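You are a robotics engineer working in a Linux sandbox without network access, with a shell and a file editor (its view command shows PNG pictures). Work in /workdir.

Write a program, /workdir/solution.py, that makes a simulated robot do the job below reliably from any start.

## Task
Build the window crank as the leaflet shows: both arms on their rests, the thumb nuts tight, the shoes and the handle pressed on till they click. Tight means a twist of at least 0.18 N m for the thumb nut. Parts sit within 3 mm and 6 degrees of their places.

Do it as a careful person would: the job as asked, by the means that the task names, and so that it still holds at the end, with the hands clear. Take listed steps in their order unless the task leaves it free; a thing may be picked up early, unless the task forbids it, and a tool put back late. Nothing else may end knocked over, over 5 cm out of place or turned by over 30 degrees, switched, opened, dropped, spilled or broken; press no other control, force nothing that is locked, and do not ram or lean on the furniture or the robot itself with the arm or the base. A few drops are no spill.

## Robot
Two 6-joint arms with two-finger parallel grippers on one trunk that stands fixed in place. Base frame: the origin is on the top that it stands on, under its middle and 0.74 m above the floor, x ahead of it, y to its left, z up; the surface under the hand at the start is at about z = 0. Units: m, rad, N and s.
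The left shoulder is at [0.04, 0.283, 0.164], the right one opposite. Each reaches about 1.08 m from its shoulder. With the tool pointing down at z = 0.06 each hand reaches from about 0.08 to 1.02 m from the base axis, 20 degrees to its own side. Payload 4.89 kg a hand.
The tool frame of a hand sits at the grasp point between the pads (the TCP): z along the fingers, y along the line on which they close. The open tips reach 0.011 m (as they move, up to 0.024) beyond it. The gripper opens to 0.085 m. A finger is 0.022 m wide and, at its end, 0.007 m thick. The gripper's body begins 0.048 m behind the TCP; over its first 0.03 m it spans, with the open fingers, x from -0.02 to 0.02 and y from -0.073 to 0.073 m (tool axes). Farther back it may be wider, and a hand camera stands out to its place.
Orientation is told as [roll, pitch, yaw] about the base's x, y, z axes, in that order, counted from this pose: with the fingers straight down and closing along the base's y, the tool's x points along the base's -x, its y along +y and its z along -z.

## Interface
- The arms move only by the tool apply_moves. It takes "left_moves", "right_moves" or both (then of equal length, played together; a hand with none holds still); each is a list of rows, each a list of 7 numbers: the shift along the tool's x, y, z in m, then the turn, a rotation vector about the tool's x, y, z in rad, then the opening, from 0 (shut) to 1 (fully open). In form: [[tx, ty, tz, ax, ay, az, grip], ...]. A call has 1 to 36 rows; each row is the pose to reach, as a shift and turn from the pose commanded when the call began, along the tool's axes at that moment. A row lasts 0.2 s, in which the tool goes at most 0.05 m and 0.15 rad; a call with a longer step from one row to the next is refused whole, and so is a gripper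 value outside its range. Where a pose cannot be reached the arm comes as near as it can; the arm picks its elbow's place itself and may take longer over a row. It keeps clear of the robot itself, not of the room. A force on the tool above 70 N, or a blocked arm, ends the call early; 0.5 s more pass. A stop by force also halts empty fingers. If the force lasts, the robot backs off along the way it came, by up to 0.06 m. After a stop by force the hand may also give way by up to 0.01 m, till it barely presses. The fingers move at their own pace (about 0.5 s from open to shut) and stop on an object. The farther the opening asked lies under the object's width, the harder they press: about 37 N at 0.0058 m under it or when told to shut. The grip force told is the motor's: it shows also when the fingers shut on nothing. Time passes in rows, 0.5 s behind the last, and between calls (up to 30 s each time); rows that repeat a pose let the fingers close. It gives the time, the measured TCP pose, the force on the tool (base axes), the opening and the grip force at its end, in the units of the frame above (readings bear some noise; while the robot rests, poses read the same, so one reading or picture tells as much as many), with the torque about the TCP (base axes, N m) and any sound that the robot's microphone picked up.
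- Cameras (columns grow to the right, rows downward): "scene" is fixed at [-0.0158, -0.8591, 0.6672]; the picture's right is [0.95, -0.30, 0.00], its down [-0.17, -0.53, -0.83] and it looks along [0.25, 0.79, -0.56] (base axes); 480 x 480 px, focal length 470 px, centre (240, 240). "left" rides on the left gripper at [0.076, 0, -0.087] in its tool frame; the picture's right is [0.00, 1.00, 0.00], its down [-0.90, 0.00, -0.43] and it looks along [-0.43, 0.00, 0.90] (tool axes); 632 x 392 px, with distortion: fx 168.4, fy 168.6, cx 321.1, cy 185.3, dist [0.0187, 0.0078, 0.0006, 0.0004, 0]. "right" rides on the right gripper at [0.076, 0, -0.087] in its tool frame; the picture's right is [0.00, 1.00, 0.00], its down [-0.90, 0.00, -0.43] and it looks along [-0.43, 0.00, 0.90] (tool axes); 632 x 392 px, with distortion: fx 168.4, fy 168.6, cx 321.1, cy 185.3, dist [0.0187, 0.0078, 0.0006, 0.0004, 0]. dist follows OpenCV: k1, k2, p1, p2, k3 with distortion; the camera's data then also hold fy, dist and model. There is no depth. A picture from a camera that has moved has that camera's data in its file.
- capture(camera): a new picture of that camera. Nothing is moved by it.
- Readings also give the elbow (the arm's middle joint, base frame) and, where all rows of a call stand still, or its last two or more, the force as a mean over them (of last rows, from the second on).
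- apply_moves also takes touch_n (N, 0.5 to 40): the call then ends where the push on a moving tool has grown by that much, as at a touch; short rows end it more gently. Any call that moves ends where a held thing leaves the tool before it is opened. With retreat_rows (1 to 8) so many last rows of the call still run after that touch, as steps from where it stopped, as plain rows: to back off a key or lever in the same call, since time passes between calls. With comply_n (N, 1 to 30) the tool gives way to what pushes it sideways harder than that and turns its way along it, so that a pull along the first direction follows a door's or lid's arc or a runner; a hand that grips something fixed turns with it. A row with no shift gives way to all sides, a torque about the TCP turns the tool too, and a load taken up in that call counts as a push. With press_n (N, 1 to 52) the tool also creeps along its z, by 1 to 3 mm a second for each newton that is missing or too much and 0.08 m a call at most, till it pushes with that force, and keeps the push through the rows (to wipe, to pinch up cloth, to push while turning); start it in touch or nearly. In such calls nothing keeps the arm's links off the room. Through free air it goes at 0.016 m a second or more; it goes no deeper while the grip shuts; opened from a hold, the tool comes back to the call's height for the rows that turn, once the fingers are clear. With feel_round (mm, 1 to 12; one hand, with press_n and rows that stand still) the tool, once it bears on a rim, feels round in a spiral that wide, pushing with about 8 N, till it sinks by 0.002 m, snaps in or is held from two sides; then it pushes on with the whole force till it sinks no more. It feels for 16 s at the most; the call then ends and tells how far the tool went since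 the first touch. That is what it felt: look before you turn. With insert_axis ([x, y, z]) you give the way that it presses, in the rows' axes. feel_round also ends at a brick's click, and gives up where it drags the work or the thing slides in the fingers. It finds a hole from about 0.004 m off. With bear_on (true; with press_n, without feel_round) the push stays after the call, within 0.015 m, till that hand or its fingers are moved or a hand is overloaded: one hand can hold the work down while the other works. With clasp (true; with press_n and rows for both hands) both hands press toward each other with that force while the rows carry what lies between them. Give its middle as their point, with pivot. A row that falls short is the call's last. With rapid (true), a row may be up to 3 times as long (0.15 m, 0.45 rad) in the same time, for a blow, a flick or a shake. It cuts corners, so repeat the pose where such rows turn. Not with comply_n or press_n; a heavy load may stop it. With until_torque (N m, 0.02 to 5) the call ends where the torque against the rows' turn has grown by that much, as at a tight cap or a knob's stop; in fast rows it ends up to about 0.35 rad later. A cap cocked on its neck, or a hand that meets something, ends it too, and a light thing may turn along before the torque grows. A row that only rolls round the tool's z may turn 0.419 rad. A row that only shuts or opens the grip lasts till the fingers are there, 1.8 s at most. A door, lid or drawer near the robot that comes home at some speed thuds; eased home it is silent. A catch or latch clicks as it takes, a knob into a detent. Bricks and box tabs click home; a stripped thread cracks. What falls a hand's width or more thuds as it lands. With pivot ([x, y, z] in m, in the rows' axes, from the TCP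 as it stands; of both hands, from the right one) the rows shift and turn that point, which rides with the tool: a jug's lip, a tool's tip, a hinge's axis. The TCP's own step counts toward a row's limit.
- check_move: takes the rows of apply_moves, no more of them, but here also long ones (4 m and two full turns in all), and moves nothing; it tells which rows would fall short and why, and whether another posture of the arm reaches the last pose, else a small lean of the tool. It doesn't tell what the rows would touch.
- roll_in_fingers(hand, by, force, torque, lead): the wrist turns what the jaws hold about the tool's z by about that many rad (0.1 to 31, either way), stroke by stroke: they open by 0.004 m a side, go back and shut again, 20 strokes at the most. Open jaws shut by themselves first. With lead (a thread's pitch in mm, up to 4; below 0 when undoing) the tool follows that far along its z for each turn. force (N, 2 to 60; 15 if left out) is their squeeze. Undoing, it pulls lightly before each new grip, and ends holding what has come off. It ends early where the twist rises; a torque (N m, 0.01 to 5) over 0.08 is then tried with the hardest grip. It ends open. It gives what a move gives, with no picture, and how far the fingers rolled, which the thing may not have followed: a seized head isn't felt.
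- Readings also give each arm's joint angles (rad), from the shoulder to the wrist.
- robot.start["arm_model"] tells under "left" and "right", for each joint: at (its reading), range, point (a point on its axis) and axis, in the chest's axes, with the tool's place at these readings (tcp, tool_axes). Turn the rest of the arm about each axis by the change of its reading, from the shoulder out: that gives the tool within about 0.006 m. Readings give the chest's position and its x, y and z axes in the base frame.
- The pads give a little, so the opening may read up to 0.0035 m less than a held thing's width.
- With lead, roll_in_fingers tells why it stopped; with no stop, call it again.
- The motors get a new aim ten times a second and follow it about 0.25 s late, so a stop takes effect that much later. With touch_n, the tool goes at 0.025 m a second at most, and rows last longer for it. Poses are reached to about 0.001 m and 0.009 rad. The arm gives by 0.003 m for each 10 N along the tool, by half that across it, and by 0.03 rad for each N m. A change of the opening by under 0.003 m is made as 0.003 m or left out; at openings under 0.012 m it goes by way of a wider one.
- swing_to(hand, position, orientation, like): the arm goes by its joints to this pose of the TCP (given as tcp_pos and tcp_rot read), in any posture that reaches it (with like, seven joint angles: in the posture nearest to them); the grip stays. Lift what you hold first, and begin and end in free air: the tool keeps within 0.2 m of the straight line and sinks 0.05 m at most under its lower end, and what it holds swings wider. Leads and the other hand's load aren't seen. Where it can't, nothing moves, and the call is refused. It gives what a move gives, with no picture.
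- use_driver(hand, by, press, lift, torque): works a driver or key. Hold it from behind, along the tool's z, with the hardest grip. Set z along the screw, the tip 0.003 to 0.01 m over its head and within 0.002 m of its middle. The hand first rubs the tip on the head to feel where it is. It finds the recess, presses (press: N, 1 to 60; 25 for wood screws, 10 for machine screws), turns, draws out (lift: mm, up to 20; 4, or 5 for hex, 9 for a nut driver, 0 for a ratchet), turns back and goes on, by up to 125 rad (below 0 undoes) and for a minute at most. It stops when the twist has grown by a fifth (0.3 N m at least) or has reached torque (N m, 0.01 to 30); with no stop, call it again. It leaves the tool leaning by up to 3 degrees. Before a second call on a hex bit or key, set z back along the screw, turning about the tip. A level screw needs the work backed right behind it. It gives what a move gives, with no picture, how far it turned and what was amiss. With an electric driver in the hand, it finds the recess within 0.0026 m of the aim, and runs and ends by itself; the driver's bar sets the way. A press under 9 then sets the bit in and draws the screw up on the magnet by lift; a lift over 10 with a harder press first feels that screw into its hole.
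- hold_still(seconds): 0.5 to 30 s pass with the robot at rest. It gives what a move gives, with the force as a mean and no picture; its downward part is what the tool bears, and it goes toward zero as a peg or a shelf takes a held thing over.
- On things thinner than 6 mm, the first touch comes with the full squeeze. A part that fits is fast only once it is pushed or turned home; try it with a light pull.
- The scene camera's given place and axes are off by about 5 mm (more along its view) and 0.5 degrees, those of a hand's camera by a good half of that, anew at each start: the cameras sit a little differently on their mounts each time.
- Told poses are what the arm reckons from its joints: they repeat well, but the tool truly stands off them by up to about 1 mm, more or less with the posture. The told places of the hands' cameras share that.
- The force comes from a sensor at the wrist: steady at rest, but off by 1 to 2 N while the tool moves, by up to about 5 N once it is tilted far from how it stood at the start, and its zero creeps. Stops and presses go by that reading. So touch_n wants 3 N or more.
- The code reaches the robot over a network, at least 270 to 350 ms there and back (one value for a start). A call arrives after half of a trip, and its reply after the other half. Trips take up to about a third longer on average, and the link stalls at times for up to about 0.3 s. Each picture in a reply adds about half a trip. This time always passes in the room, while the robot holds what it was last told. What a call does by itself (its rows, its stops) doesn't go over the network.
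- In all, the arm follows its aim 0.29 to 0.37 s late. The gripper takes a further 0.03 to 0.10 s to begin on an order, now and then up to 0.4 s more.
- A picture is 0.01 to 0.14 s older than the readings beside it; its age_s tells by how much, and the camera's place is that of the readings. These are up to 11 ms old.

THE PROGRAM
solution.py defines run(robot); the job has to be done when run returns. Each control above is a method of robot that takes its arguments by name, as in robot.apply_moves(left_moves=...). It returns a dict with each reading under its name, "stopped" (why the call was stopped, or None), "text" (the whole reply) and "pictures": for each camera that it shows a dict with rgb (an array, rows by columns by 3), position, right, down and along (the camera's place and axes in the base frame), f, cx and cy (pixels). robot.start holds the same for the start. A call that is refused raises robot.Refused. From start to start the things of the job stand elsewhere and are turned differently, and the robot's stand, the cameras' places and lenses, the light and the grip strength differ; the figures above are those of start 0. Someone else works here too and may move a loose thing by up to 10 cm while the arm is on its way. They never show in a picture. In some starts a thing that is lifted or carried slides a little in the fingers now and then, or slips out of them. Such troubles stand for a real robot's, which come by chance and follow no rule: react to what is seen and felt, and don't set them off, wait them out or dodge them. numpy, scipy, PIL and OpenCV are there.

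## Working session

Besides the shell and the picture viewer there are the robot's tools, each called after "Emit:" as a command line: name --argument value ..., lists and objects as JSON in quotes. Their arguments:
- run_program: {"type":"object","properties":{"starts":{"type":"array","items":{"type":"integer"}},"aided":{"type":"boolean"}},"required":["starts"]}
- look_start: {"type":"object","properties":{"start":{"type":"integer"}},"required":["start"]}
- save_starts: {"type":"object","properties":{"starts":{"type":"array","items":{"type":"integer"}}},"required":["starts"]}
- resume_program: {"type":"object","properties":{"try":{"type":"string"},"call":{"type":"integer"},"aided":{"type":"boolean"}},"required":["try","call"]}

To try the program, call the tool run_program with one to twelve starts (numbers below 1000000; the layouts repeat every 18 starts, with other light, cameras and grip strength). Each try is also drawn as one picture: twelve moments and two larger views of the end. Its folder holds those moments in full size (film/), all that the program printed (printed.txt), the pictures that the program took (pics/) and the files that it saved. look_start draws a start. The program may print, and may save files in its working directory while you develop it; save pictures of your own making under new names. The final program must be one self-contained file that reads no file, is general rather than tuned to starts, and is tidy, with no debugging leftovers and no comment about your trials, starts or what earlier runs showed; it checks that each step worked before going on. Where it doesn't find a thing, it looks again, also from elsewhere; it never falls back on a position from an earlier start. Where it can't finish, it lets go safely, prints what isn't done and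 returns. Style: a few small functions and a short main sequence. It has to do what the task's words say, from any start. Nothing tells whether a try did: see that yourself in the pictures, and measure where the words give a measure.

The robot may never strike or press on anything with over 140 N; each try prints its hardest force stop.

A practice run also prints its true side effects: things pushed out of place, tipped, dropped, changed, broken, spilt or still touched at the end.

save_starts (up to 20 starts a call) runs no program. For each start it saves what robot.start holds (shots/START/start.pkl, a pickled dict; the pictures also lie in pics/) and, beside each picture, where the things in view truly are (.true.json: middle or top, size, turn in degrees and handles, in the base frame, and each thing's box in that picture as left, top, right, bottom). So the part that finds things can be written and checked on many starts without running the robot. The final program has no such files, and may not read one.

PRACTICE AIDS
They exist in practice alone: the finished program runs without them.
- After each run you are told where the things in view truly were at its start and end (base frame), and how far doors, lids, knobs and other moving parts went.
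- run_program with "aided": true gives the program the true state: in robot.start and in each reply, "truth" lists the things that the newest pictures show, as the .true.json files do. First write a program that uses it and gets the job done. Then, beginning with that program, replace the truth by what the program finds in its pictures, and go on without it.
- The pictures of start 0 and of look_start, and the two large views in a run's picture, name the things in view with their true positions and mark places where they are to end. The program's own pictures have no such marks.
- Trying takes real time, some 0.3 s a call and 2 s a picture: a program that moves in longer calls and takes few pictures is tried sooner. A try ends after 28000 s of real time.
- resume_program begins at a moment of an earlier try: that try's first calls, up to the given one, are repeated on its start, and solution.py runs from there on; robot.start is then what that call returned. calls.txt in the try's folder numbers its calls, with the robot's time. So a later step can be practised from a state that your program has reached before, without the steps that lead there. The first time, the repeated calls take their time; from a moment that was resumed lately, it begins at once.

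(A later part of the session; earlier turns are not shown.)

```bash
cd /workdir && cat src/80_handling.py src/90_job.py
```

```text
# ---------------------------------------------------------------- taking and putting down

Grip = collections.namedtuple("Grip", "cost tool width lie")  # tool: in the part's frame; lie: the part in its goal's
Plan = collections.namedtuple("Plan", "hand grip goal")
SPINS = range(0, 360, 15)
# For each kind, in mm: its width between the pads, the ends of the line along which they touch it, and the turns
# about its z axis at which they can.
HOLDS = {"worm": (9.4, (0, -38, 0), (0, -64, 0), (90, 270)),
         "arm": (16.2, (36, 0, 3.6), (66, 0, 3.6), (0, 180)),
         "cover": (58.3, (-54, 0, 14), (54, 0, 14), (0, 180)),
         "handle": (6.1, (13, -18.25, 0), (35, -18.25, 0), (0, 180)),
         "bushing": (21.5, (0, 0, -6), (0, 0, 6), SPINS),
         "shoe": (17.8, (0, 0, -7), (0, 0, 6.5), SPINS),
         "nut": (25.6, (0, 0, -5), (0, 0, 5), SPINS)}
OTHER_HOLDS = {"handle": [(18.7, (0, 0, 0), (0, -13, 0), (90, 270)), (18.9, (53, -28, 0), (53, -43, 0), (90, 270))],
               "arm": [(16.2, (66, 0, 2), (130, 0, 2), (0, 180))],
               "cover": [(58.3, (-54, 0, 10), (54, 0, 10), (0, 180))],
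               "worm": [(15.6, (0, -24, 0), (0, 24, 0), (90, 270))]}  # good only for moving a part aside
# What it costs to let a part go at a tilt: it falls upright from a small one, and a round one also rests on its side.
TILT_COSTS = collections.defaultdict(lambda: ((0, 15, 30, 45, 75, 90, 180), (0, 0.5, 1.5, 6, 14, 30, 40)), {
    "bushing": ((0, 35, 55, 90, 125, 145, 180), (0, 1.2, 11, 8, 11, 1.2, 0)),
    "handle": ((0, 15, 30, 150, 165, 180), (0, 0.5, 9, 9, 0.5, 0)),
    "shoe": ((0, 30, 50, 90, 105, 180), (0, 1.2, 11, 8, 16, 16)),
    "nut": ((0, 15, 35, 90, 105, 180), (0, 1.2, 11, 8, 16, 16))})


@functools.cache
def grips(kind, hold, leans, slides):
    """Ways to grip the kind from above, leaning and off its middle by so much (degrees, mm), at several depths.
    Those cost less that have more of the line of touch well on the pads, and the part's origin on the camera's side."""
    width, a, b, spins = hold
    line, found = np.linspace(a, b, 41) * MM, []
    for lean, slide, depth in itertools.product(leans, slides, (7, 5, 3.5, 2, 0, -2)):
        place = turn(lean * DEG * Y) @ DOWN @ shift(slide * MM, 0, depth * MM - tip_reach(width * MM))
        for spin in spins:
            tool = shift(line[20]) @ turn(spin * DEG * Z) @ place
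            if kind not in ROUND or spin == 0:
                x, _, z = carry(inv(tool), line).T
                inside = np.minimum(0.011 - np.abs(x), tip_reach(width * MM) - z) / MM
                touch = np.clip(inside / 3, 0, 1).mean() * np.linalg.norm(line[-1] - line[0]) / MM
                room = SHAPES[kind].clearance(inv(tool), finger_points(width * MM + PLAY)).min() / MM
            if inside.max() > 1.8 and touch > 1.8 and room > 3:
                cost = 6 / touch - depth / 20 + abs(slide) / (10 if kind in ROUND else 25) + abs(lean) / 150
                found.append(Grip(cost + 1.5 * (kind not in ROUND and inv(tool)[0, 3] < -0.01), tool, width * MM, np.eye(4)))
    return found


def building_grips(kind):
    leans = {"nut": (0,), "shoe": (0, -15, 15), "handle": (0, 180, -15, 15, -165, 165)}.get(kind, (0, -15, 15, -30, 30))
    slides = {"nut": (0,), "cover": (0, -12, 12, -24, 24), "arm": (0, -3, 3), "handle": (0,)}.get(kind, (0, -4, 4))
    return grips(kind, HOLDS[kind], leans, slides)


@functools.cache
def turning_grips(kind):
    """The grips with which a part may be moved to a free place, each with the best way to lay it down there."""
    leans = tuple(range(-60, 61, 15) if kind == "worm" else range(-180, 180, 15))
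    slides = (0, -4, 4, -7, 7, -9, 9) if kind in (*ROUND, "handle") else tuple(range(-48, 49, 8))
    slants = np.arange(-75, 76, 15)
    puts = np.array([turn(slant * DEG * Y) @ DOWN for slant in slants])
    ups, found = puts[:, 2, :3].T, []
    body = (HAND_BALLS[:, :3] @ ups - HAND_BALLS[:, 3:]).min(0) - 8 * MM
    for grip in (grip for hold in [HOLDS[kind], *OTHER_HOLDS.get(kind, ())] for grip in grips(kind, hold, leans, slides)):
        lows = (carry(inv(grip.tool), SHAPES[kind].skin) @ ups).min(0)
        drops = np.maximum(0.5 * MM, lows - np.minimum((finger_points(grip.width) @ ups).min(0) - 2 * MM, body))
        tilts = np.arccos(np.clip(grip.tool[2, :3] @ ups, -1, 1)) / DEG
        costs = np.interp(tilts, *TILT_COSTS[kind]) + (slants / 35) ** 2 + drops / (10 * MM)
        best = costs.argmin()
        lie = shift((drops - lows)[best] * Z) @ puts[best] @ inv(grip.tool)
        found.append(grip._replace(cost=grip.cost + costs[best], lie=shift(-carry(lie, middle_of(kind)) * [1, 1, 0]) @ lie))
    return found


def fits(cell, hand, part, T, width, back):
    """Whether the hand can come to T along its fingers from this far back, close them there and rise."""
    gaps = (width, min(width + cell.play, FULL))
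    return cell.reaches(hand, [T, T @ shift(0, 0, -back), T], 1.2 * MM, gaps=gaps, but=[part])


def plan(cell, part, grips, goals):
    """The best hand and grip with which the part can be taken where it lies and brought to one of the goals, each of
    which is a cost and a pose."""
    options, misses = [], 0
    for grip in grips:
        T = part.pose @ grip.tool
        if abs(T[2, 1]) < 0.42 and T[2, 2] < -0.45 and carry(T, finger_points(grip.width))[:, 2].min() > MM:
            cost = grip.cost + 3 * abs(T[2, 1]) + 0.3 * cell.dice.random()
            options += [(cost + hand.strain(T), hand, grip) for hand in cell.hands]
    for cost, hand, grip in sorted(options, key=lambda option: option[0]):
        if cost < np.inf and misses < 40 and fits(cell, hand, part, part.pose @ grip.tool, grip.width, 0.035):
            put = grip.lie @ grip.tool
            costs = [extra + hand.strain(goal @ put) for extra, goal in goals]
            for k in np.argsort(costs)[:min(150, np.isfinite(costs).sum())]:
                if fits(cell, hand, part, goals[k][1] @ put, grip.width, 0.025):
                    return Plan(hand, grip, goals[k][1] @ grip.lie)
            misses += 1
    return None


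def refit(cell, thing, view, leeway, start=None, axes=np.eye(3), reaches=(4, 2.5, 1.5, 1.5)):
    """The thing's pose as the view shows it, and how well the view bears that out."""
    views = [view.among(cell.besides(thing))]
    T = fit(thing.shape, thing.pose if start is None else start, views, leeway, reaches, axes)
    found = support(thing.shape, T, views)
    return T, found.sum() / max(len(found), 10)


def check_hold(cell, hand, view):
    """Notes how the load lies in the fingers now: it may have slid along the pads, and tipped between them."""
    part, views, tip = hand.load, [view.among(cell.besides(hand.load))], hand.pose @ shift(0, 0, 0.02)
    small = part.kind in ROUND
    slides = [(0.8 * a, 0.6 * a) for a in range(-6, 7, 2)] if small else itertools.product((0, -3, 3, -6, 6), (0, -3, 3))
    starts = [tip @ shift(x * MM, 0, z * MM) @ turn(pitch * DEG * Y) @ inv(tip) @ part.pose
              for (x, z), pitch in itertools.product(slides, [0] if small else (0, -4, 4, -8, 8, -13, 13))]

    def merit(T):
        moved = difference(inv(tip) @ T @ inv(part.pose) @ tip, np.eye(4))
        return evidence(part.shape, T, views) - np.linalg.norm(moved[:3]) / MM - 0.3 * np.linalg.norm(moved[3:]) / DEG

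    leeway = (0.25, 0.3, 0.25, 0.2, 1, 0.2) if small else (1, 0.5, 1, 0.5, 1.5, 0.5)
    for reaches, kept in (((3,), 8), ((2.5, 1.5, 1.5), 1)):
        starts = sorted((fit(part.shape, T, views, leeway, reaches, tip[:3, :3]) for T in starts), key=merit)[-kept:]
    hand.carry_as(starts[0])


def back_out(hand, way=0.03):
    hand.glide(hand.aim @ shift(0, 0, -way), 0.015)


def pick(cell, part, hand, grip):
    hand.set_gap(grip.width + cell.play)
    T = part.pose @ grip.tool
    cell.travel(hand, T @ shift(0, 0, -0.035), [T, *way_out(T)])
    part.pose, sureness = refit(cell, part, cell.look(hand), (2.5, 2.5, 0.4, 0.1, 0.1, 2))
    if sureness < 0.15:
        raise Trouble(f"the {part.kind} is no longer where it was")
    T = part.pose @ grip.tool
    hand.glide(T @ shift(0, 0, -0.02))
    hand.glide(T, 3 * MM, touch_n=5)
    if distance(hand.pose, T) < 2.5 * MM:
        hand.set_gap(0)
    if hand.gap or not -4.5 * MM < hand.opening - grip.width < 2 * MM:
        hand.set_gap(max(hand.opening, grip.width) + cell.play)
        back_out(hand)
        cell.bar(hand, T)
        raise Trouble(f"the fingers did not close on the {part.kind}")
    hand.load, hand.source, part.width = part, part.pose, grip.width
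    hand.carry_as(refit(cell, part, cell.look(hand), (2, 1.5, 0.1, 0.4, 0.4, 1.5), axes=hand.pose[:3, :3])[0])
    cell.drive(hand, straight(hand.aim, way_out(hand.aim)[0], 0.01))


def space(cell, part, points):
    """How far the points are from the clutter and from all things but the part."""
    return min(cell.clutter_gaps[ground_index(points)].min(), *(thing.shape.clearance(thing.pose, points).min() for thing in cell.besides(part)))


def free_spots(cell, part):
    """Places of bare table that both arms reach with ease, as goals for a plan: the nearer and roomier the better."""
    goals, radius = [], np.linalg.norm(part.shape.skin - middle_of(part.kind), axis=1).max()
    for x, y in itertools.product(np.arange(0.16, 0.5, 0.03), np.arange(-0.57, 0.58, 0.03) + cell.base.pose[1, 3]):
        room = space(cell, part, np.array([[x, y, 0.008]])) - radius
        if room > 0.015 and all(np.linalg.norm([x, y, 0] - foot.pose[:3, 3]) > 0.29 for foot in cell.all("foot")):
            goals.append((3 * np.linalg.norm([x, y, 0] - part.middle) + 40 * max(0, 0.05 - room) + 12 * max(0, 0.22 - x), x, y))
    return [(cost, shift(x, y, 0) @ turn(yaw * DEG * Z)) for cost, x, y in sorted(goals)[:40] for yaw in range(0, 360, 30)]


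def put_down(cell, hand, goal):
    T = goal @ inv(hand.hold)
    cell.travel(hand, shift(0.025 * Z) @ T, [T])
    hand.glide(T, 2.5 * MM, touch_n=5)
    hand.let_go(0.04 if hand.load.kind == "arm" and goal[2, 2] < 0.9 else 8 * MM)  # a tilted arm's gear must pass the fingers
    back_out(hand)


def put_back(cell, hand):
    """Takes the load off the work and lays it down: a small part in the open, where it shows best, and any other
    where it came from."""
    part = hand.load
    if distance(part.pose, hand.source) < 0.01:
        hand.let_go()
        return back_out(hand)
    way = -cell.base.pose[:3, 1] if part.kind == "handle" else Z
    cell.drive(hand, straight(hand.aim, shift(0.045 * way) @ hand.aim, 0.01))
    check_hold(cell, hand, cell.look(hand))
    lie = shift(*-carry(hand.source, middle_of(part.kind))[:2], 2 * MM - lowest(part.shape, hand.source)) @ hand.source
    spots, source = [spot @ lie for _, spot in free_spots(cell, part)], [shift(MM * Z) @ hand.source]
    for goal in spots + source if part.kind in ROUND else source + spots:
        if fits(cell, hand, part, goal @ inv(hand.hold), part.width, 0.025):
            return put_down(cell, hand, goal)
    raise NoWay(f"there is no place to lay the {part.kind} down")


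def stands_ready(cell, part):
    """Whether a part lies flat and right side up, so that it can be built in as it is gripped."""
    skin = carry(shift(MM * Z) @ part.pose, part.shape.skin)
    leans_on_board = any(board.shape.clearance(board.pose, skin).min() < 0.6 * MM for board in cell.all("board"))
    up = abs(part.pose[2, 2]) if part.kind == "handle" else part.pose[2, 2]
    return up > np.cos(1 * DEG) and not part.fallen and not (leans_on_board and part.kind in ROUND)


def take(cell, part, grips, goals):
    """Picks the part up by the best plan for which there is a way. Returns that plan, if there is one."""
    for _ in range(10):
        way = plan(cell, part, grips, goals)
        with contextlib.suppress(NoWay):
            if way:
                pick(cell, part, way.hand, way.grip)
            return way
    return None


def slides(cell, part):
    """Ways by which the part can slide, first those that soon end in the open and lay it right side up."""
    skin, found = carry(shift(2 * MM * Z) @ part.pose, part.shape.skin), []
    for way in map(heading, rotvec(cell.base.pose)[2] + np.arange(0, 360, 5) * DEG):
        rooms = ((far, space(cell, part, skin + far * way)) for far in np.arange(0.02, 0.33, 0.02))
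        costs = [(far - 10 * min(room, 0.045) + 0.08 * way @ part.pose[:3, 2], far * way)
                 for far, room in itertools.takewhile(lambda pair: pair[1] > 0, rooms)]
        found += sorted(costs, key=lambda pair: pair[0])[:1]
    return [way for _, way in sorted(found, key=lambda pair: pair[0])]


def pushes(cell, part):
    """Tool poses with the back of a shut finger behind the part, each with the way that it is to go."""
    floor = max(lowest(part.shape, part.pose), 0) + 2 * MM
    for way in slides(cell, part):
        for aim in [part.middle, *cell.dice.choice(carry(part.pose, part.shape.skin), 8)]:
            line = aim - np.outer(np.arange(0.2, 0, -2 * MM), unit(way))
            start = line[np.argmax(part.shape.clearance(part.pose, line) < 0.02)] * [1, 1, 0] + floor * Z
            for lean, side in itertools.product(np.array([0, 20, -20, 35, -35]) * DEG, (1, -1)):
                tip = frame(start + 0.011 * abs(np.sin(lean)) * Z, -Z, side * np.cross(way, Z)) @ turn(lean * Y)
                if space(cell, part, carry(tip @ shift(0, 0, -tip_reach(0)), finger_points(0.0))) > MM:
                    yield tip @ shift(0, 0, -tip_reach(0)), way + 0.012 * unit(way)


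def shove(cell, part):
    """Pushes a part that cannot be gripped into the open."""
    for (T, way), hand in itertools.product(itertools.islice(pushes(cell, part), 600), cell.hands):
        rows = straight(T, shift(way) @ T, 0.02)
        if cell.reaches(hand, [T], MM, gaps=[0.0]) and cell.reaches(hand, rows, MM, gaps=[0.0], but=[part]):
            hand.set_gap(0)
            cell.travel(hand, T @ shift(0, 0, -0.03), [T, rows[-1]])
            if not hand.glide(T, 3 * MM, touch_n=5):
                hand.glide(rows[-1], 5 * MM, touch_n=7)
            part.pose, part.fallen = shift((hand.pose - T)[:3, 3] * [1, 1, 0]) @ part.pose, True
            hand.glide(shift(-0.005 * unit(way)) @ hand.aim)
            return back_out(hand)
    raise Trouble(f"the {part.kind} lies where no hand can take it")


def move_aside(cell, part):
    """Lays the part on a free place, as upright as can be. If it is out of reach otherwise, the fingers open less wide
    and the arms come nearer to the robot itself."""
    try:
        for cell.berth, cell.play in itertools.product(np.arange(BERTH, 0.012, -0.004), (PLAY, 4 * MM)):
            way = take(cell, part, turning_grips(part.kind), free_spots(cell, part))
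            if way:
                return put_down(cell, way.hand, way.goal)
    finally:
        cell.berth, cell.play = BERTH, PLAY
    shove(cell, part)


def fetch(cell, kind, goals):
    """Picks up a part of the kind so that it can go to one of the goals, after standing it up or moving it if need be."""
    near = goals[0][1][:3, 3]
    for _ in range(6):
        part = locate(cell, kind, near)
        if kind == "bushing" and part.pose[2, 2] < 0:
            part.pose = part.pose @ turn(np.pi * X)
        way = stands_ready(cell, part) and take(cell, part, building_grips(kind), goals)
        if way:
            return way
        move_aside(cell, part)
        near = part.middle
    raise Trouble(f"the {kind} could not be stood up")


# ---------------------------------------------------------------- building

STUDS = (-31.5 * MM, 31.5 * MM)
PIN = shift(0.125, 0, 0.0113)  # a shoe's seat on its arm
# How a part may stand off its seat: the handle hangs at some angle, a nut stands higher, a shoe swings with its arm.
PLAYS = {"handle": [turn(a * DEG * Y) for a in range(-40, 41, 8)],
         "nut": [shift(0, 0, z * MM) for z in (-2, 0, 4, 8)],
         "shoe": [shift(0, y * MM, 2 * MM) for y in (0, -2, 2, -4, 4)]}


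def arm_seat(x):
    """An arm's tip lies on its rest, with a little more room to the lip."""
    return shift(x, 0, 0.0777) @ turn((0.33 if x > 0 else 179.67) * DEG * Z)


def check_base(cell, view):
    """Follows the base if it has been nudged. Returns whether the view shows it at its place."""
    start = cell.base.pose @ view.hand.skew
    T, sureness = refit(cell, cell.base, view, (1.5, 1.5, 0.3, 0.03, 0.03, 0.3), start)
    if sureness > 0.2:
        cell.move_base(nudged(start, difference(T, start) * [1, 1, 0, 0, 0, 1]) @ inv(view.hand.skew))
    return sureness > 0.2


def check_seat(cell, part, view, leeway):
    """Notes how a built-in part really sits."""
    base = cell.base.pose @ view.hand.skew
    part.seat = inv(base) @ refit(cell, part, view, leeway, base @ part.seat, axes=base[:3, :3])[0]
    cell.move_base(cell.base.pose)


def way_in(cell, kind):
    """The direction in which a part goes on."""
    return cell.base.pose[:3, 1] if kind == "handle" else -Z


def tool_for(cell, hand, seat, back=0.0):
    """The tool pose that holds the load so far short of its seat."""
    return shift(-back * way_in(cell, hand.load.kind)) @ cell.base.pose @ hand.skew @ seat @ inv(hand.hold)


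def short_of(cell, hand, seat):
    """How far the load still is from its seat."""
    return (tool_for(cell, hand, seat) - hand.pose)[:3, 3] @ way_in(cell, hand.load.kind)


def bring(cell, kind, seats, hover, drop=0.0):
    """Fetches a part, holds it so far short of one of its seats, and looks at it and the base from there."""
    hand, _, goal = fetch(cell, kind, [(0, cell.base.pose @ shift(drop * Z) @ seat) for seat in seats])
    seat = shift(-drop * Z) @ inv(cell.base.pose) @ goal
    if kind != "handle":
        cell.placing = hand.load, seat
    cell.travel(hand, tool_for(cell, hand, seat, hover), [tool_for(cell, hand, seat, drop)])
    view = cell.look(hand)
    if not check_base(cell, view):
        raise Trouble("the base is no longer where it was")
    check_hold(cell, hand, view)
    hand.heard = ""
    return hand, seat, view


def enter(cell, hand, seat, entry, depth=0.008, early=0.006):
    """Starts the load on its stud, pin or shaft, and feels for the hole if it meets something early.
    Returns how far the load is from its seat then."""
    hand.settle(tool_for(cell, hand, seat, entry + 0.005))
    touched = hand.glide(tool_for(cell, hand, seat, entry - depth), 1 * MM, touch_n=5)
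    if touched and short_of(cell, hand, seat) > entry - early:
        hand.press(8, way_in(cell, hand.load.kind), feel_round=4)
    print(f"   entered {short_of(cell, hand, seat) / MM:.1f}")
    return short_of(cell, hand, seat)


def leave(cell, hand, seat):
    """Lets the load go on its seat, and makes sure that it is there."""
    part = hand.load
    hand.let_go()
    part.seat, part.clicked, cell.placing = seat, "snap" in hand.heard, (part, seat)
    cell.move_base(cell.base.pose)
    back_out(hand, 0.045)
    confirm(cell, part, hand)


def sits(cell, part, views):
    """Whether the views show a built-in part on its seat."""
    base, views = cell.base.pose @ views[0].hand.skew, [view.among(cell.besides(part)) for view in views]
    seats = [base @ part.seat @ play for play in PLAYS.get(part.kind, [np.eye(4)])]
    leeway = (1.5, 1.5, 2, 1, 4 if part.kind == "handle" else 1, 1.5)
    T = max((fit(part.shape, seat, views, leeway, axes=base[:3, :3]) for seat in seats), key=lambda T: evidence(part.shape, T, views))
    seat = min(seats, key=lambda seat: steps_needed([seat, T], 0.01))
    off, found = difference(T, seat), support(part.shape, T, views)
    print(f"   sits {part.kind} {off[:3] @ base[:3, :3] / MM} {off[3:] @ base[:3, :3] / DEG} {found.sum() / max(len(found), 10):.2f}")
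    upright = part.kind == "handle" or np.linalg.norm(off[3:]) < 4 * DEG
    if not (upright and found.sum() > 0.34 * max(len(found), 10) and np.linalg.norm(off[:3] / [3, 3, 4]) < (1 + part.clicked) * MM):
        return False
    part.seat = inv(base) @ seat
    return True


def confirm(cell, part, hand=None):
    """Raises Trouble unless the part is seen on its seat, from where the hand is or else from other sides."""
    views = []
    for _ in range(3):
        hands = [view.hand for view in views[:1]]
        views.append(cell.look(hand) if hand and not views else cell.look_at(part.middle, 0.15, hands, views))
        if check_base(cell, views[-1]) and sits(cell, part, views[-2:]):
            return cell.move_base(cell.base.pose)
    part.seat, part.fallen = None, True
    raise Trouble(f"the {part.kind} is not on its seat")


def came_home(cell):
    """Whether the part that left the fingers above its seat has ended on it after all."""
    part, seat = cell.placing
    cell.things = cell.besides(part)
    if len(cell.all(part.kind)) == STOCK[part.kind]:
        return False
    cell.things.append(part)
    if np.linalg.norm((carry(cell.base.pose @ seat, middle_of(part.kind)) - part.middle)[:2]) < 0.04:
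        part.pose, part.seat = cell.base.pose @ seat, seat
        try:
            confirm(cell, part)
        except Trouble:
            part.seat = None
    return part.seat is not None


def hand_over(cell, point, gap, spins=SPINS):
    """Brings the nearest hand, with its fingers down and this far apart, above the point. Returns it and its pose there."""
    poses = [(hand, upright(point, rotvec(cell.base.pose)[2] + spin * DEG)) for hand in cell.hands for spin in spins]
    for hand, T in sorted(poses, key=lambda pair: np.linalg.norm(difference(pair[1], pair[0].pose) * [9, 9, 9, 1, 1, 1])):
        if cell.reaches(hand, [T], MM, gaps=[gap]):
            hand.set_gap(gap)
            cell.travel(hand, shift(0.02 * Z) @ T, [T])
            return hand, shift((cell.base.pose @ hand.skew - cell.base.pose)[:3, 3]) @ T
    raise NoWay(f"no hand can reach {np.round(point, 3)}")


def spun(seat):
    return [seat @ turn(spin * DEG * Z) for spin in SPINS]


def set_in(cell, kind, seats, entry, drop=0.0):
    hand, seat, _ = bring(cell, kind, seats, max(entry + 0.012, 0.05), drop)
    enter(cell, hand, seat, entry)
    hand.glide(shift((drop - 0.003 - short_of(cell, hand, seat)) * Z) @ hand.aim, 2 * MM, touch_n=8)
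    print(f"   short {short_of(cell, hand, seat) / MM:.1f}")
    if short_of(cell, hand, seat) > drop + 0.0035:
        check_hold(cell, hand, cell.look(hand))
    if short_of(cell, hand, seat) > drop + 0.0035:
        raise Trouble(f"the {kind} does not go down to its seat")
    leave(cell, hand, seat)


def screw_nut(cell, x):
    hand, seat, _ = bring(cell, "nut", spun(shift(x, 0, 0.1115)), 0.021)
    if not 0.003 < enter(cell, hand, seat, 0.0126, 0.011, 0.002) < 0.0115:
        raise Trouble("the nut does not sit on its stud's end")
    hand.screw()
    leave(cell, hand, seat)


def tighten(cell, x):
    """Takes the nut anew and makes sure that it is tight now that both are on."""
    hand, T = hand_over(cell, built(cell, "nut", x).middle + (tip_reach(0.0256) - 0.005) * Z, 0.038)
    hand.settle(shift(0.012 * Z) @ T)
    tight = not hand.glide(T, 3 * MM, touch_n=5) and hand.screw()
    hand.set_gap(0.038)
    back_out(hand)
    if not tight:
        raise Trouble("the nut does not come tight")


def push_home(hand, way, what):
    """Pushes harder and harder until there is a click."""
    start = hand.aim
    for depth in np.arange(1, 15, 1.5):
        if "snap" in hand.heard or -hand.force @ way > 35:
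            break
        hand.follow([shift(depth * MM * way) @ start] * 3)
        print(f"   {(hand.pose - start)[:3, 3] @ way / MM:.1f}:{-hand.force @ way:.0f}:{hand.opening / MM:.1f}", end="")
    print()
    hand.glide(hand.pose)
    if "snap" not in hand.heard:
        raise Trouble(f"the {what} did not click")


def slide_on(cell, hand, seat, entry):
    if enter(cell, hand, seat, entry, entry - 0.002) > entry / 2:
        raise Trouble(f"the {hand.load.kind} does not go on")


def built(cell, kind, x):
    """The part of the kind that is built in on this side of the base."""
    return next(part for part in cell.all(kind) if part.seat is not None and part.seat[0, 3] * x > 0)


def pin_of(cell, x, view):
    """The seat of the shoe on this side, as the view shows its arm."""
    arm = built(cell, "arm", x)
    check_seat(cell, arm, view, (0.4, 0.4, 0.3, 0.05, 0.05, 1.5))
    return arm.seat @ PIN


def set_shoe(cell, x):
    hand, seat, view = bring(cell, "shoe", spun(built(cell, "arm", x).seat @ PIN), 0.025)
    pin = pin_of(cell, x, view)
    seat[:3, 3] = pin[:3, 3]
    slide_on(cell, hand, seat, 0.011)
    leave(cell, hand, pin)


def straighten(cell, x, least):
    """Sees to it that an arm's pin lies between least and 1.5 mm across the base, by shutting the fingers on its shoe."""
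    shoe, place = built(cell, "shoe", x), arm_seat(x) @ PIN
    aim = None
    for _ in range(4):
        view = cell.look_at(shoe.middle, 0.15)
        if check_base(cell, view):
            shoe.seat = pin_of(cell, x, view) @ shift(0, 0, 2 * MM)
            cell.move_base(cell.base.pose)
            print(f"   pin {shoe.seat[:3, 3] / MM}")
            if least < shoe.seat[1, 3] < 1.5 * MM:
                return
            aim = place if aim is None else shift(0, np.clip((place - shoe.seat)[1, 3], -1.5 * MM, 1.5 * MM), 0) @ aim
            hand, T = hand_over(cell, carry(cell.base.pose @ aim, tip_reach(0.018) * Z), 0.04, (0, 180, -20, 20, 160, 200))
            hand.settle(shift(0.012 * Z) @ T)
            if not hand.glide(T, 3 * MM, touch_n=5):
                hand.set_gap(0.013)
            hand.set_gap(0.04)
            back_out(hand)
    raise Trouble("the arm does not lie straight on its rest")


def press_shoe(cell, x):
    """Presses the shoe down with the shut fingers' tips, well clear of the rest's lip."""
    shoe = built(cell, "shoe", x)
    if not shoe.clicked:
        straighten(cell, x, 0.0)
        hand, T = hand_over(cell, shoe.middle + (0.008 + tip_reach(0)) * Z, 0.0)
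        hand.heard = ""
        hand.glide(shift(0.003 * Z) @ T)
        hand.glide(shift(-0.006 * Z) @ T, 2 * MM, touch_n=5)
        push_home(hand, -Z, "shoe")
        shoe.clicked = True
        back_out(hand)
    straighten(cell, x, -1.5 * MM)


def fit_handle(cell):
    worm, hanging = cell.all("worm")[0], frame([0, -0.052, 0.08], X, -Z)
    hand, seat, view = bring(cell, "handle", [hanging @ turn(roll * DEG * Y) for roll in (-90, 90, -75, 75, -60, 60)], 0.024)
    check_seat(cell, worm, view, (0.7, 1, 0.3, 0.3, 0.1, 1))
    axis = worm.seat @ shift(0, 0, -0.08)
    slide_on(cell, hand, axis @ seat, 0.014)
    push_home(hand, way_in(cell, "handle"), "handle")
    leave(cell, hand, hanging)


def set_worm(cell):
    set_in(cell, "worm", [shift(0, 0, 0.08)], 0.016)


def set_bushing(cell, x):
    set_in(cell, "bushing", spun(shift(x, 0, 0.0715)), 0.0472, drop=0.018)


def set_arm(cell, x):
    set_in(cell, "arm", [arm_seat(x)], 0.035)


def set_cover(cell):
    set_in(cell, "cover", [shift(0, 0, 0.082) @ turn(a * Z) for a in (0, np.pi)], 0.0307)


def at_both_ends(*steps):
    return [(name, functools.partial(step, x=x)) for x in STUDS for name, step in steps]


STEPS = [("looking over the bench", get_to_know),
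         ("worm", set_worm),
         *at_both_ends(("bushing", set_bushing)),
         *at_both_ends(("arm", set_arm)),
         ("cover", set_cover),
         *at_both_ends(("thumb nut on", screw_nut)),
         *at_both_ends(("thumb nut tight", tighten)),
         *at_both_ends(("shoe on", set_shoe), ("shoe clicked", press_shoe)),
         ("handle", fit_handle)]


def free_hands(cell):
    """Backs both hands away from the work, and lays down what they still hold."""
    for hand in cell.hands:
        if hand.load:
            put_back(cell, hand)
        elif hand.pose[2, 3] < 0.15:
            hand.let_go()
            back_out(hand, 0.04)


def attempt(cell, step, tries=7):
    cell.barred, cell.placing = [], None
    for tried in range(tries):
        try:
            if tried:
                free_hands(cell)
            if tried and step is not get_to_know:
                find_base_again(cell)
            if not (cell.placing and came_home(cell)):
                step(cell)
            return
        except Trouble as trouble:
            print(f"Trouble: {trouble}")
    raise Trouble(f"it failed {tries} times")


def run(robot):
    cell = Cell(robot)
    for done, (_, step) in enumerate(STEPS):
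        try:
            attempt(cell, step)
        except Trouble:
            print("Not done:", ", ".join(name for name, _ in STEPS[done:]))
            break
    with contextlib.suppress(Trouble):
        free_hands(cell)
        for hand in cell.hands:
            cell.park(hand)
```

```bash
cd /workdir && cat src/50_arm.py src/60_hand.py src/70_cell.py
```

```text
# ---------------------------------------------------------------- the arms' reach

DOWN = np.diag([-1.0, 1.0, -1.0, 1.0])
JOINTS = [0, 1, 3, 4, 5, 6]
PARKS = [np.array([pan, -0.3, 1.0, 0.7, np.pi / 2, 0.0]) for pan in (-0.7, 0.0, 0.55)]
EASE = np.array([0.3, 0.0, 1.9, 1.9, np.pi / 2, 0.0])
HAND_BALLS = np.array([[0, 0, -0.085, 0.04], [0, 0.038, -0.07, 0.03], [0, -0.038, -0.07, 0.03],
                       [0.082, 0, -0.099, 0.032], [0.05, 0, -0.12, 0.025]])


def upright(position, yaw=0.0):
    """A tool pose with the fingers straight down."""
    return shift(position) @ turn(yaw * Z) @ DOWN


def balls_along(a, b, radius, count):
    return np.c_[np.linspace(a, b, count), np.full(count, radius)]


def ball_gap(a, b):
    return (np.linalg.norm(a[:, None, :3] - b[None, :, :3], axis=2) - a[:, None, 3] - b[None, :, 3]).min()


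class Arm:
    """The links of one arm. The left one is reckoned as the mirror image of a right one."""

    def __init__(self, start, side):
        model = start["arm_model"][side]
        self.mirror = np.diag([1.0, -1.0 if side == "left" else 1.0, 1.0, 1.0])
        points = carry(self.mirror, np.array(model["point"])[JOINTS] + start["chest position"])
        tcp = carry(self.mirror, np.add(model["tcp"], start["chest position"]))
        across = heading(model["at"][0] + np.pi / 2)
        flat = points - np.outer(points @ across, across)
        link = unit(carry(self.mirror, model["axis"][5]))
        self.root = points[0]
        self.offsets = (points - self.root) @ across
        self.upper, self.fore = np.linalg.norm(flat[2:4] - flat[1:3], axis=1)
        self.wrist = abs((points[5] - points[4]) @ link)
        self.tool = np.linalg.norm(np.cross(tcp - points[4], link))
        self.limits = np.array(model["range"])[JOINTS] + [0.04, -0.04]

    def solve(self, T):
        """The joint angles for a tool pose, elbow up; None if it is out of reach."""
        T = self.mirror @ T @ self.mirror
        z = T[:3, 2]
        centre = T[:3, 3] - self.tool * z - self.root
        radius = np.hypot(*centre[:2])
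        if radius < self.offsets[4] + 0.02:
            return None
        pan = np.arctan2(centre[1], centre[0]) - np.arcsin(self.offsets[4] / radius)
        forward, across = heading(pan), heading(pan + np.pi / 2)
        if abs(z @ across) > 0.93:
            return None
        link = unit(np.cross(z, across))
        out, up = (centre - self.wrist * link) @ np.c_[forward, Z]
        bend = (out ** 2 + up ** 2 - self.upper ** 2 - self.fore ** 2) / (2 * self.upper * self.fore)
        if abs(bend) > 0.97:
            return None
        bend = np.arccos(bend)
        lift = np.arctan2(out, up) - np.arctan2(self.fore * np.sin(bend), self.upper + self.fore * np.cos(bend))
        nod = lift + bend + np.arctan2(link[2], link @ forward)
        roll = np.arctan2(T[:3, 1] @ link, -T[:3, 0] @ link)
        angles = np.array([pan, lift, bend, nod, np.arccos(z @ across), roll])
        return angles if ((self.limits[:, 0] < angles) & (angles < self.limits[:, 1])).all() else None

    def chain(self, angles):
        """The tool pose at these angles, and balls that fill the arm's root, its forearm and its hand."""
        pan, lift, bend, nod, swing, roll = angles
        forward, across = heading(pan), heading(pan + np.pi / 2)
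        upper, fore, link = (np.sin(a) * forward + np.cos(a) * Z
                             for a in (lift, lift + bend, lift + bend - nod + np.pi / 2))
        z = np.cos(swing) * across + np.sin(swing) * np.cross(across, link)
        elbow = self.root + self.upper * upper
        wrist = elbow + self.fore * fore + self.offsets[3] * across
        knuckle = wrist + (self.offsets[4] - self.offsets[3]) * across
        centre = knuckle + self.wrist * link
        T = frame(centre + self.tool * z, z, -link) @ turn(roll * Z)
        side = self.offsets[1] * across
        root = np.r_[[[*self.root[:2], 0.05, 0.071]],
                     balls_along(self.root - 0.08 * Z, self.root + 0.02 * Z, 0.066, 4),
                     balls_along(self.root, self.root + 1.1 * side, 0.062, 4),
                     balls_along(self.root + side, elbow + side, 0.055, 10)]
        forearm = np.r_[balls_along(elbow + 1.1 * side, elbow, 0.062, 4), balls_along(elbow, wrist, 0.045, 10)]
        hand = np.r_[balls_along(wrist - 0.02 * across, knuckle, 0.042, 4),
                     balls_along(knuckle - 0.02 * link, centre, 0.042, 4),
                     balls_along(centre - 0.02 * z, centre + 0.14 * z, 0.04, 5),
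                     np.c_[carry(T, HAND_BALLS[:, :3]), HAND_BALLS[:, 3]]]
        return (self.mirror @ T @ self.mirror, *(balls @ self.mirror for balls in (root, forearm, hand)))


# ---------------------------------------------------------------- the hands

FULL = 0.085
TIGHT = 0.27  # N m, half as much again as the nuts need


class Trouble(Exception):
    """A step went wrong or cannot be done as things stand."""


class NoWay(Trouble):
    """The planned pose cannot be reached; nothing is amiss with the work."""


def tip_reach(opening):
    """How far the finger tips stand beyond the TCP: they swing forward as they shut."""
    return np.sqrt(0.0575 ** 2 - (opening / 2 - 0.0057) ** 2) - 0.033


@functools.lru_cache(64)
def finger_points(opening):
    """Points on the skin of both fingers, in the tool frame."""
    pad = [(x, y, z) for x in (-11, -5.5, 0, 5.5, 11) for y in (0, 7) for z in (0, 6, 12, 20, 28, 37)]
    back = [(x, y, z) for x in (-8, 0, 8) for y, z in ((11, 9), (15, 17), (20, 26), (26, 36), (32, 46), (34, 58))]
    points = np.array(pad + back) * MM * [1, 1, -1] + [0, opening / 2, tip_reach(opening)]
    return np.r_[points, points * [1, -1, 1]]


def gripper_shape(opening):
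    s, tip, inner = Shape(), tip_reach(opening) / MM, opening / 2 / MM
    for k in (-1, 1):
        s.box((-11, 11), (k * (inner + 1.5), k * (inner + 7)), (tip - 38, tip - 1.5))
        s.box((-8, 8), (k * (inner + 5), k * (inner + 13)), (tip - 45, tip - 7))
        s.box((-20, 20), (k * (0.72 * inner + 2), k * (inner + 34)), (-90, tip - 42))
    return s.box((-20, 20), (-75, 75), (-140, -50)).box((-38, 38), (-75, 75), (-140, -70))


def steps_needed(poses, step):
    gaps = np.array([difference(b, a) for a, b in zip(poses, poses[1:])])
    return max(np.linalg.norm(gaps[:, :3], axis=1).max() / step, np.linalg.norm(gaps[:, 3:], axis=1).max() / 0.14)


def straight(start, goal, step=0.04):
    count = max(1, int(np.ceil(steps_needed([start, goal], step))))
    return [nudged(start, difference(goal, start) * k / count) for k in range(1, count + 1)]


class Hand:
    def __init__(self, robot, side):
        self.robot, self.side = robot, side
        self.arm = Arm(robot.start, side)
        self.mount, self.table_hue = MOUNT, None
        self.skew = np.eye(4)  # where this hand sees the base, in the frame of the base
        self.load, self.hold = None, None  # the part in the fingers, and its pose in the tool frame
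        self.source = None  # the pose in which that part lay
        self.gap, self.heard = FULL, ""
        self.read(robot.start)
        self.aim = self.pose

    def read(self, reply):
        self.reply = reply
        self.heard += str(reply.get("heard", ""))
        self.pose = shift(reply[self.side + "_tcp_pos"])
        self.pose[:3, :3] = Rotation.from_euler("xyz", reply[self.side + "_tcp_rot"]).as_matrix() @ DOWN[:3, :3]
        self.angles = np.array(reply[self.side + "_joint angles"])[JOINTS]
        self.opening = reply[self.side + "_opening"]
        self.force = np.array(reply[self.side + "_force"])
        if self.load:
            self.load.pose = self.pose @ self.hold

    def call(self, control, **arguments):
        try:
            return getattr(self.robot, control)(**arguments)
        except self.robot.Refused as refusal:
            raise Trouble(f"{control} was refused: {refusal}") from None

    def carry_as(self, T):
        """Notes the load's present pose."""
        self.load.pose, self.hold = T, inv(self.pose) @ T

    def check_load(self):
        """Raises Trouble if the fingers have lost their load, and notes where the part may have landed."""
        if self.load and self.opening < 0.6 * self.load.width:
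            part, self.load = self.load, None
            part.fallen = True
            part.pose = shift(*part.middle[:2], 0.012) @ shift(-middle_of(part.kind))
            raise Trouble(f"the {part.kind} slipped out of the fingers")

    def rows(self, poses):
        """The poses as rows from the present aim, with turns that go on smoothly past half a round."""
        rows, last = [], np.zeros(3)
        for T in inv(self.aim) @ np.array(poses):
            ways = rotvec(T) - np.outer((0, 1, -1), unit(rotvec(T) + 1e-12) * 2 * np.pi)
            last = min(ways, key=lambda way: np.linalg.norm(way - last))
            rows.append([*map(float, T[:3, 3]), *map(float, last), self.gap / FULL])
        return {self.side + "_moves": rows}

    def objection(self, poses):
        """The first of the poses that the robot's own guard would keep the arm from, if there is one."""
        poses = [poses[k] for k in np.linspace(len(poses) - 1, 0, min(len(poses), 36)).round().astype(int)[::-1]]
        short = re.search(r"fall short: row (\d+)", self.call("check_move", **self.rows(poses))["text"])
        return poses[int(short[1]) - 1] if short else None

    def follow(self, poses, **options):
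        """Runs the poses as rows. Returns why the arm stopped, if it did."""
        while poses:
            poses = [T for a, b in zip([self.aim, *poses], poses) for T in straight(a, b, 0.048)]
            run, poses = poses[:36], poses[36:]
            self.read(self.call("apply_moves", **self.rows(run), **options))
            aim = run[-1]
            error = difference(self.pose, aim)
            if self.reply["stopped"] or "press_n" in options or np.linalg.norm(error[:3]) > 3 * MM:
                self.aim = self.pose
            else:
                self.aim = nudged(aim, error * np.repeat([1.0 if distance(aim, self.aim) > 0.04 else 0.4, 0.3], 3))
            self.check_load()
            if self.reply["stopped"] or distance(self.pose, aim) > 0.02 and not options:
                return self.reply["stopped"] or "it fell short"
        return None

    def glide(self, goal, step=0.04, **options):
        return self.follow(straight(self.aim, goal, step), **options)

    def settle(self, goal):
        """Goes to the pose, and tries again while the joints' friction leaves the tool off it."""
        for _ in range(5):
            self.glide(goal)
            if distance(self.pose, goal) < 0.3 * MM and np.linalg.norm(difference(self.pose, goal)[3:]) < 0.25 * DEG:
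                break

    def press(self, force, way=None, rows=2, **options):
        """Pushes along the tool, or in the given direction."""
        if way is not None:
            options["insert_axis"] = [float(c) for c in way @ self.aim[:3, :3]]
        self.follow([self.aim] * rows, press_n=force, **options)

    def screw(self):
        """Rolls the nut between the fingers down its thread. Returns whether it came tight."""
        for _ in range(5):
            self.read(self.call("roll_in_fingers", hand=self.side, by=31, force=20, torque=TIGHT, lead=1.5))
            self.aim = self.pose
            if "stopped:" in self.reply["text"]:
                break
        return "torque asked for" in self.reply["text"]

    def set_gap(self, gap):
        self.gap = float(np.clip(gap, 0, FULL))
        self.follow([self.aim])

    def let_go(self, play=8 * MM):
        self.load = None
        self.set_gap(self.opening + play)

    def strain(self, T):
        """How unlike the arm's ease a tool pose is."""
        angles = self.arm.solve(T)
        if angles is None:
            return np.inf
        return (angle_between(T[:3, 2], -Z) / (35 * DEG)) ** 2 + 0.12 * np.abs(angles - EASE).sum()


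# ---------------------------------------------------------------- the workplace and ways through it

BERTH = 0.038  # a distance from the robot itself at which its own guard has nothing against an arm
PLAY = 9 * MM  # how much wider than a part the fingers open
SKIES = (0.08, 0.15, 0.19)  # heights of travel; a part is carried at the lowest that is clear
CEILING = 0.96  # a lamp hangs over the bench
MAST = np.r_[balls_along([0, 0, 0.03], [0, 0, 0.08], 0.06, 2), balls_along([0.04, 0, 0.09], [-0.08, 0, 0.09], 0.035, 4),
             balls_along([-0.01, 0, 0.1], [-0.2, 0, 1.0], 0.04, 16)]


def ground_index(points):
    cells = np.round((points[..., :2] - GROUND[0, 0, :2]) / PITCH).astype(int)
    return tuple(np.clip(cells, 0, np.array(GROUND.shape[:2]) - 1).T)


def way_out(T):
    """The tool lifted off a pose, with half of its lean, and then drawn back."""
    return [shift(0.03 * unit(Z - T[:3, 2])) @ T @ shift(0, 0, -back) for back in (0, 0.05)]


class Cell:
    """The robot's hands and what is known of the bench. Whatever else stands on it counts as clutter."""

    def __init__(self, robot):
        self.hands = [Hand(robot, side) for side in ("left", "right")]
        self.things = [Thing("foot", shift(carry(hand.arm.mirror, hand.arm.root) * [1, 1, 0])) for hand in self.hands]
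        self.base = None
        self.wall = 0.63  # how far ahead the bench ends
        self.clutter_top, self.clutter_gaps = 0.0, np.ones(GROUND.shape[:2])
        self.placing = None  # the part that is being built in, and its seat
        self.berth, self.play = BERTH, PLAY
        self.barred = []  # what has proved impossible: a hand, its pose and the other arm's angles
        self.dice = np.random.default_rng(0)

    def other(self, hand):
        return self.hands[hand is self.hands[0]]

    def all(self, kind):
        return [thing for thing in self.things if thing.kind == kind]

    def besides(self, *things):
        return [thing for thing in self.things if thing not in things]

    def room(self, balls, but=()):
        """How far the balls keep from the table, the wall, the lamp, the clutter and the known things."""
        centres, radii = balls[:, :3], balls[:, 3]
        clutter = np.hypot(self.clutter_gaps[ground_index(centres)], np.maximum(centres[:, 2] - self.clutter_top, 0))
        least = (np.min([clutter, centres[:, 2], CEILING - centres[:, 2], self.wall - centres[:, 0]], axis=0) - radii).min()
        for thing in self.besides(*but, *(hand.load for hand in self.hands)):
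            near = np.linalg.norm(centres - thing.pose[:3, 3], axis=1) - radii < thing.shape.size + least
            if least > 0 and near.any():
                least = min(least, (thing.shape.clearance(thing.pose, centres[near]) - radii[near]).min())
        return least

    def clear(self, hand, angles, others, margin, gaps=None, but=()):
        """Whether the arm at these angles is clear of the room, of itself and of the other arm in one of its postures.
        The fingers are taken with the given gaps, or else as they are now and with their load."""
        if angles is None:
            return False
        T, root, forearm, front = hand.arm.chain(angles)
        points = [finger_points(gap) for gap in gaps or [hand.opening]]
        if hand.load and not gaps:
            points.append(carry(hand.hold, hand.load.shape.skin))
        fingers = np.pad(carry(T, np.concatenate(points)), ((0, 0), (0, 1)))
        if self.room(fingers, but) < margin or self.room(np.r_[forearm, front], but) < 6 * MM:
            return False
        fingers = fingers[::5]
        tool, moving = np.r_[front[-10:], fingers], np.r_[root[9:], forearm, front, fingers]
        if ball_gap(root, np.r_[front, tool]) < self.berth or ball_gap(forearm, tool) < 0.02 or ball_gap(MAST, moving) < 0.028:
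            return False
        barred = [q for who, pose, q in self.barred if who is hand and steps_needed([pose, T], 0.02) < 1]
        return any(ball_gap(moving, np.concatenate(self.other(hand).arm.chain(q)[1:])) > self.berth
                   and all(np.abs(q - bar).max() > 0.1 for bar in barred) for q in others)

    def reaches(self, hand, poses, margin, **how):
        """Whether the hand can take these poses, and rise from the last, once the other arm has made room."""
        return all(self.clear(hand, hand.arm.solve(T), PARKS, margin, **how) for T in [*poses, *way_out(poses[-1])])

    def bar(self, hand, T):
        """Keeps the hand from this pose for the rest of the step."""
        self.barred += [(hand, T, park) for park in PARKS]

    def rise(self, hand, T, sky, others):
        """Rows from T straight up to the travelling height, as far as they are clear, with a pause at the top."""
        lift = max(sky - T[2, 3], min(0.035, SKIES[-1] - T[2, 3]))
        rows = straight(T, shift(lift * Z) @ T, 0.02) if lift > 0.005 else []
        rows = list(itertools.takewhile(lambda T: self.clear(hand, hand.arm.solve(T), others, 0.1 * MM), rows))
        return rows + rows[-1:]

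    def sweep(self, hand, stations, sky, others):
        """Rows that go by the joints through the stations, high except near both ends. None if they are not clear."""
        ends = [hand.arm.chain(q)[0][:3, 3] for q in (stations[0], stations[-1])]
        rows = []
        for a, b in zip(stations, stations[1:]):
            count = int(10 * steps_needed([hand.arm.chain(q)[0] for q in np.linspace(a, b, 11)], 0.042)) + 1
            for q in np.linspace(a, b, count + 1)[1:]:
                rows.append(hand.arm.chain(q)[0])
                x, y, z = rows[-1][:3, 3]
                floor = min([sky] + [end[2] + 0.4 * np.hypot(x - end[0], y - end[1]) for end in ends]) - 0.015
                margin = np.interp(min(np.linalg.norm(rows[-1][:3, 3] - end) for end in ends), (0.01, 0.05), (4, 15))
                if z < floor or not self.clear(hand, q, others, margin * MM):
                    return None
            rows.append(rows[-1])
        return rows

    def route(self, hand, goal, others, then):
        """Rows to the goal: up, across and down, with detours where needed. None if no clear way is found, or if the
        robot would be in its own way at the poses to follow."""
        here, there = hand.arm.solve(hand.aim), hand.arm.solve(goal)
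        if not self.clear(hand, there, others, MM) or not all(self.clear(hand, hand.arm.solve(T), others, -np.inf) for T in then):
            return None
        for sky in SKIES[int(not hand.load and distance(hand.aim, goal) > 0.12):]:
            up, down = self.rise(hand, hand.aim, sky, others), self.rise(hand, goal, sky, others)
            start = hand.arm.solve(up[-1]) if up else hand.angles if here is None else here
            end = hand.arm.solve(down[-1]) if down else there
            for attempt in range(160 if sky == SKIES[-1] else 1):
                detour = [self.waypoint(hand, start + share * (end - start), attempt % 2)
                          for share in np.sort(self.dice.random(min(2, -(-attempt // 50))))]
                rows = all(q is not None for q in detour) and self.sweep(hand, [start, *detour, end], sky, others)
                if rows:
                    return up + rows + down[-3::-1] + [goal]
        return None

    def waypoint(self, hand, angles, by_joints):
        """Joint angles some way off the given ones, by chance."""
        if by_joints:
            return hand.arm.solve(hand.arm.chain(angles + self.dice.normal(0, 0.3, 6))[0])
        return hand.arm.solve(shift(self.dice.normal([0.02, 0, 0.06], [0.07, 0.09, 0.06])) @ hand.arm.chain(angles)[0])

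    def drive(self, hand, rows):
        stopped = hand.follow(rows)
        if stopped:
            self.bar(hand, rows[-1])
            raise Trouble(f"the {hand.side} hand was stopped on its way: {stopped}")

    def go(self, hand, goal, then=()):
        """Goes to the goal by a clear way that the robot's own guard allows, too. Returns whether there was one."""
        for _ in range(4):
            rows = self.route(hand, goal, [self.other(hand).angles], then)
            if not rows:
                break
            objection = hand.objection([*rows, *then])
            if objection is None:
                self.drive(hand, rows)
                return True
            self.barred.append((hand, objection, self.other(hand).angles))
        return False

    def park(self, hand, parks=PARKS):
        return any(self.go(hand, hand.arm.chain(park)[0]) for park in parks)

    def travel(self, hand, goal, then=()):
        """Takes the hand to the goal, after the other arm has made room for it and for the poses to follow."""
        for last in (False, True):
            if self.go(hand, goal, then) or any(self.route(hand, goal, [park], then) and self.park(self.other(hand), [park])
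                                                and self.go(hand, goal, then) for park in PARKS):
                return
            if last or not self.park(hand):
                self.bar(hand, goal)
                raise NoWay(f"there is no clear way for the {hand.side} hand")

    def robot_balls(self, hand):
        """Balls that fill what the hand's camera may see of the robot, apart from its own gripper."""
        balls = [*hand.arm.chain(hand.angles)[1:3], *self.other(hand).arm.chain(self.other(hand).angles)[1:], MAST]
        return np.concatenate(balls) + [0, 0, 0, 0.012]

    def look(self, hand):
        picture = hand.call("capture", camera=hand.side)["pictures"][hand.side]
        if hand.table_hue is None:
            hand.table_hue = table_hue(picture["rgb"])
        return View(picture, hand, self.robot_balls(hand))

    def viewpoints(self, point, reach, hands, unlike, facing):
        """Hands and tool poses that show the point from about this far, best first: from another side than the
        given views, or in the given direction."""
        options = []
        for hand, yaw, lean, further in itertools.product(hands, np.arange(0, 360, 20), (0, -20, 20, -40), (0, 0.04, 0.1, 0.18)):
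            T = turn(yaw * DEG * Z) @ turn(lean * DEG * Y) @ DOWN
            sight = T[:3, :3] @ unit([-np.interp(reach, (0.15, 0.2), (0.4, 0.15)), 0, 1])
            T = shift(point - (reach + further) * sight) @ T @ shift(-MOUNT[:3, 3])
            angles = hand.arm.solve(T)
            if angles is not None:
                cost = 12 * sum(max(0, 0.65 - angle_between(sight, point - view.eye)) for view in unlike)
                cost += 6 * angle_between(sight, facing) if facing is not None else abs(lean) / 25
                options.append((cost + 25 * further + 0.15 * np.abs(angles - hand.angles).sum(), hand, T))
        for _, hand, T in sorted(options, key=lambda option: option[0]):
            if self.reaches(hand, [T], 12 * MM, gaps=[FULL]) and self.in_sight(point, carry(T, MOUNT[:3, 3])):
                yield hand, T

    def in_sight(self, point, eye):
        tall = self.all("base") + self.all("leaflet") + self.all("foot")
        return not any(thing.shape.hides(thing.pose, point[None] + unit(eye - point) * 0.015, eye).any() for thing in tall)

    def look_at(self, point, reach, hands=None, unlike=(), facing=None):
        hands = [hand for hand in hands or self.hands if not hand.load]
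        for hand, T in itertools.islice(self.viewpoints(point, reach, hands, unlike, facing), 0, 15, 3):
            with contextlib.suppress(NoWay):
                self.travel(hand, T)
                if hand.gap < FULL:
                    hand.set_gap(FULL)
                return self.look(hand)
        raise NoWay(f"no hand can look at {np.round(point, 3)}")

    def move_base(self, T):
        self.base.pose = T
        for thing in self.things:
            if thing.seat is not None:
                thing.pose = T @ thing.seat
```

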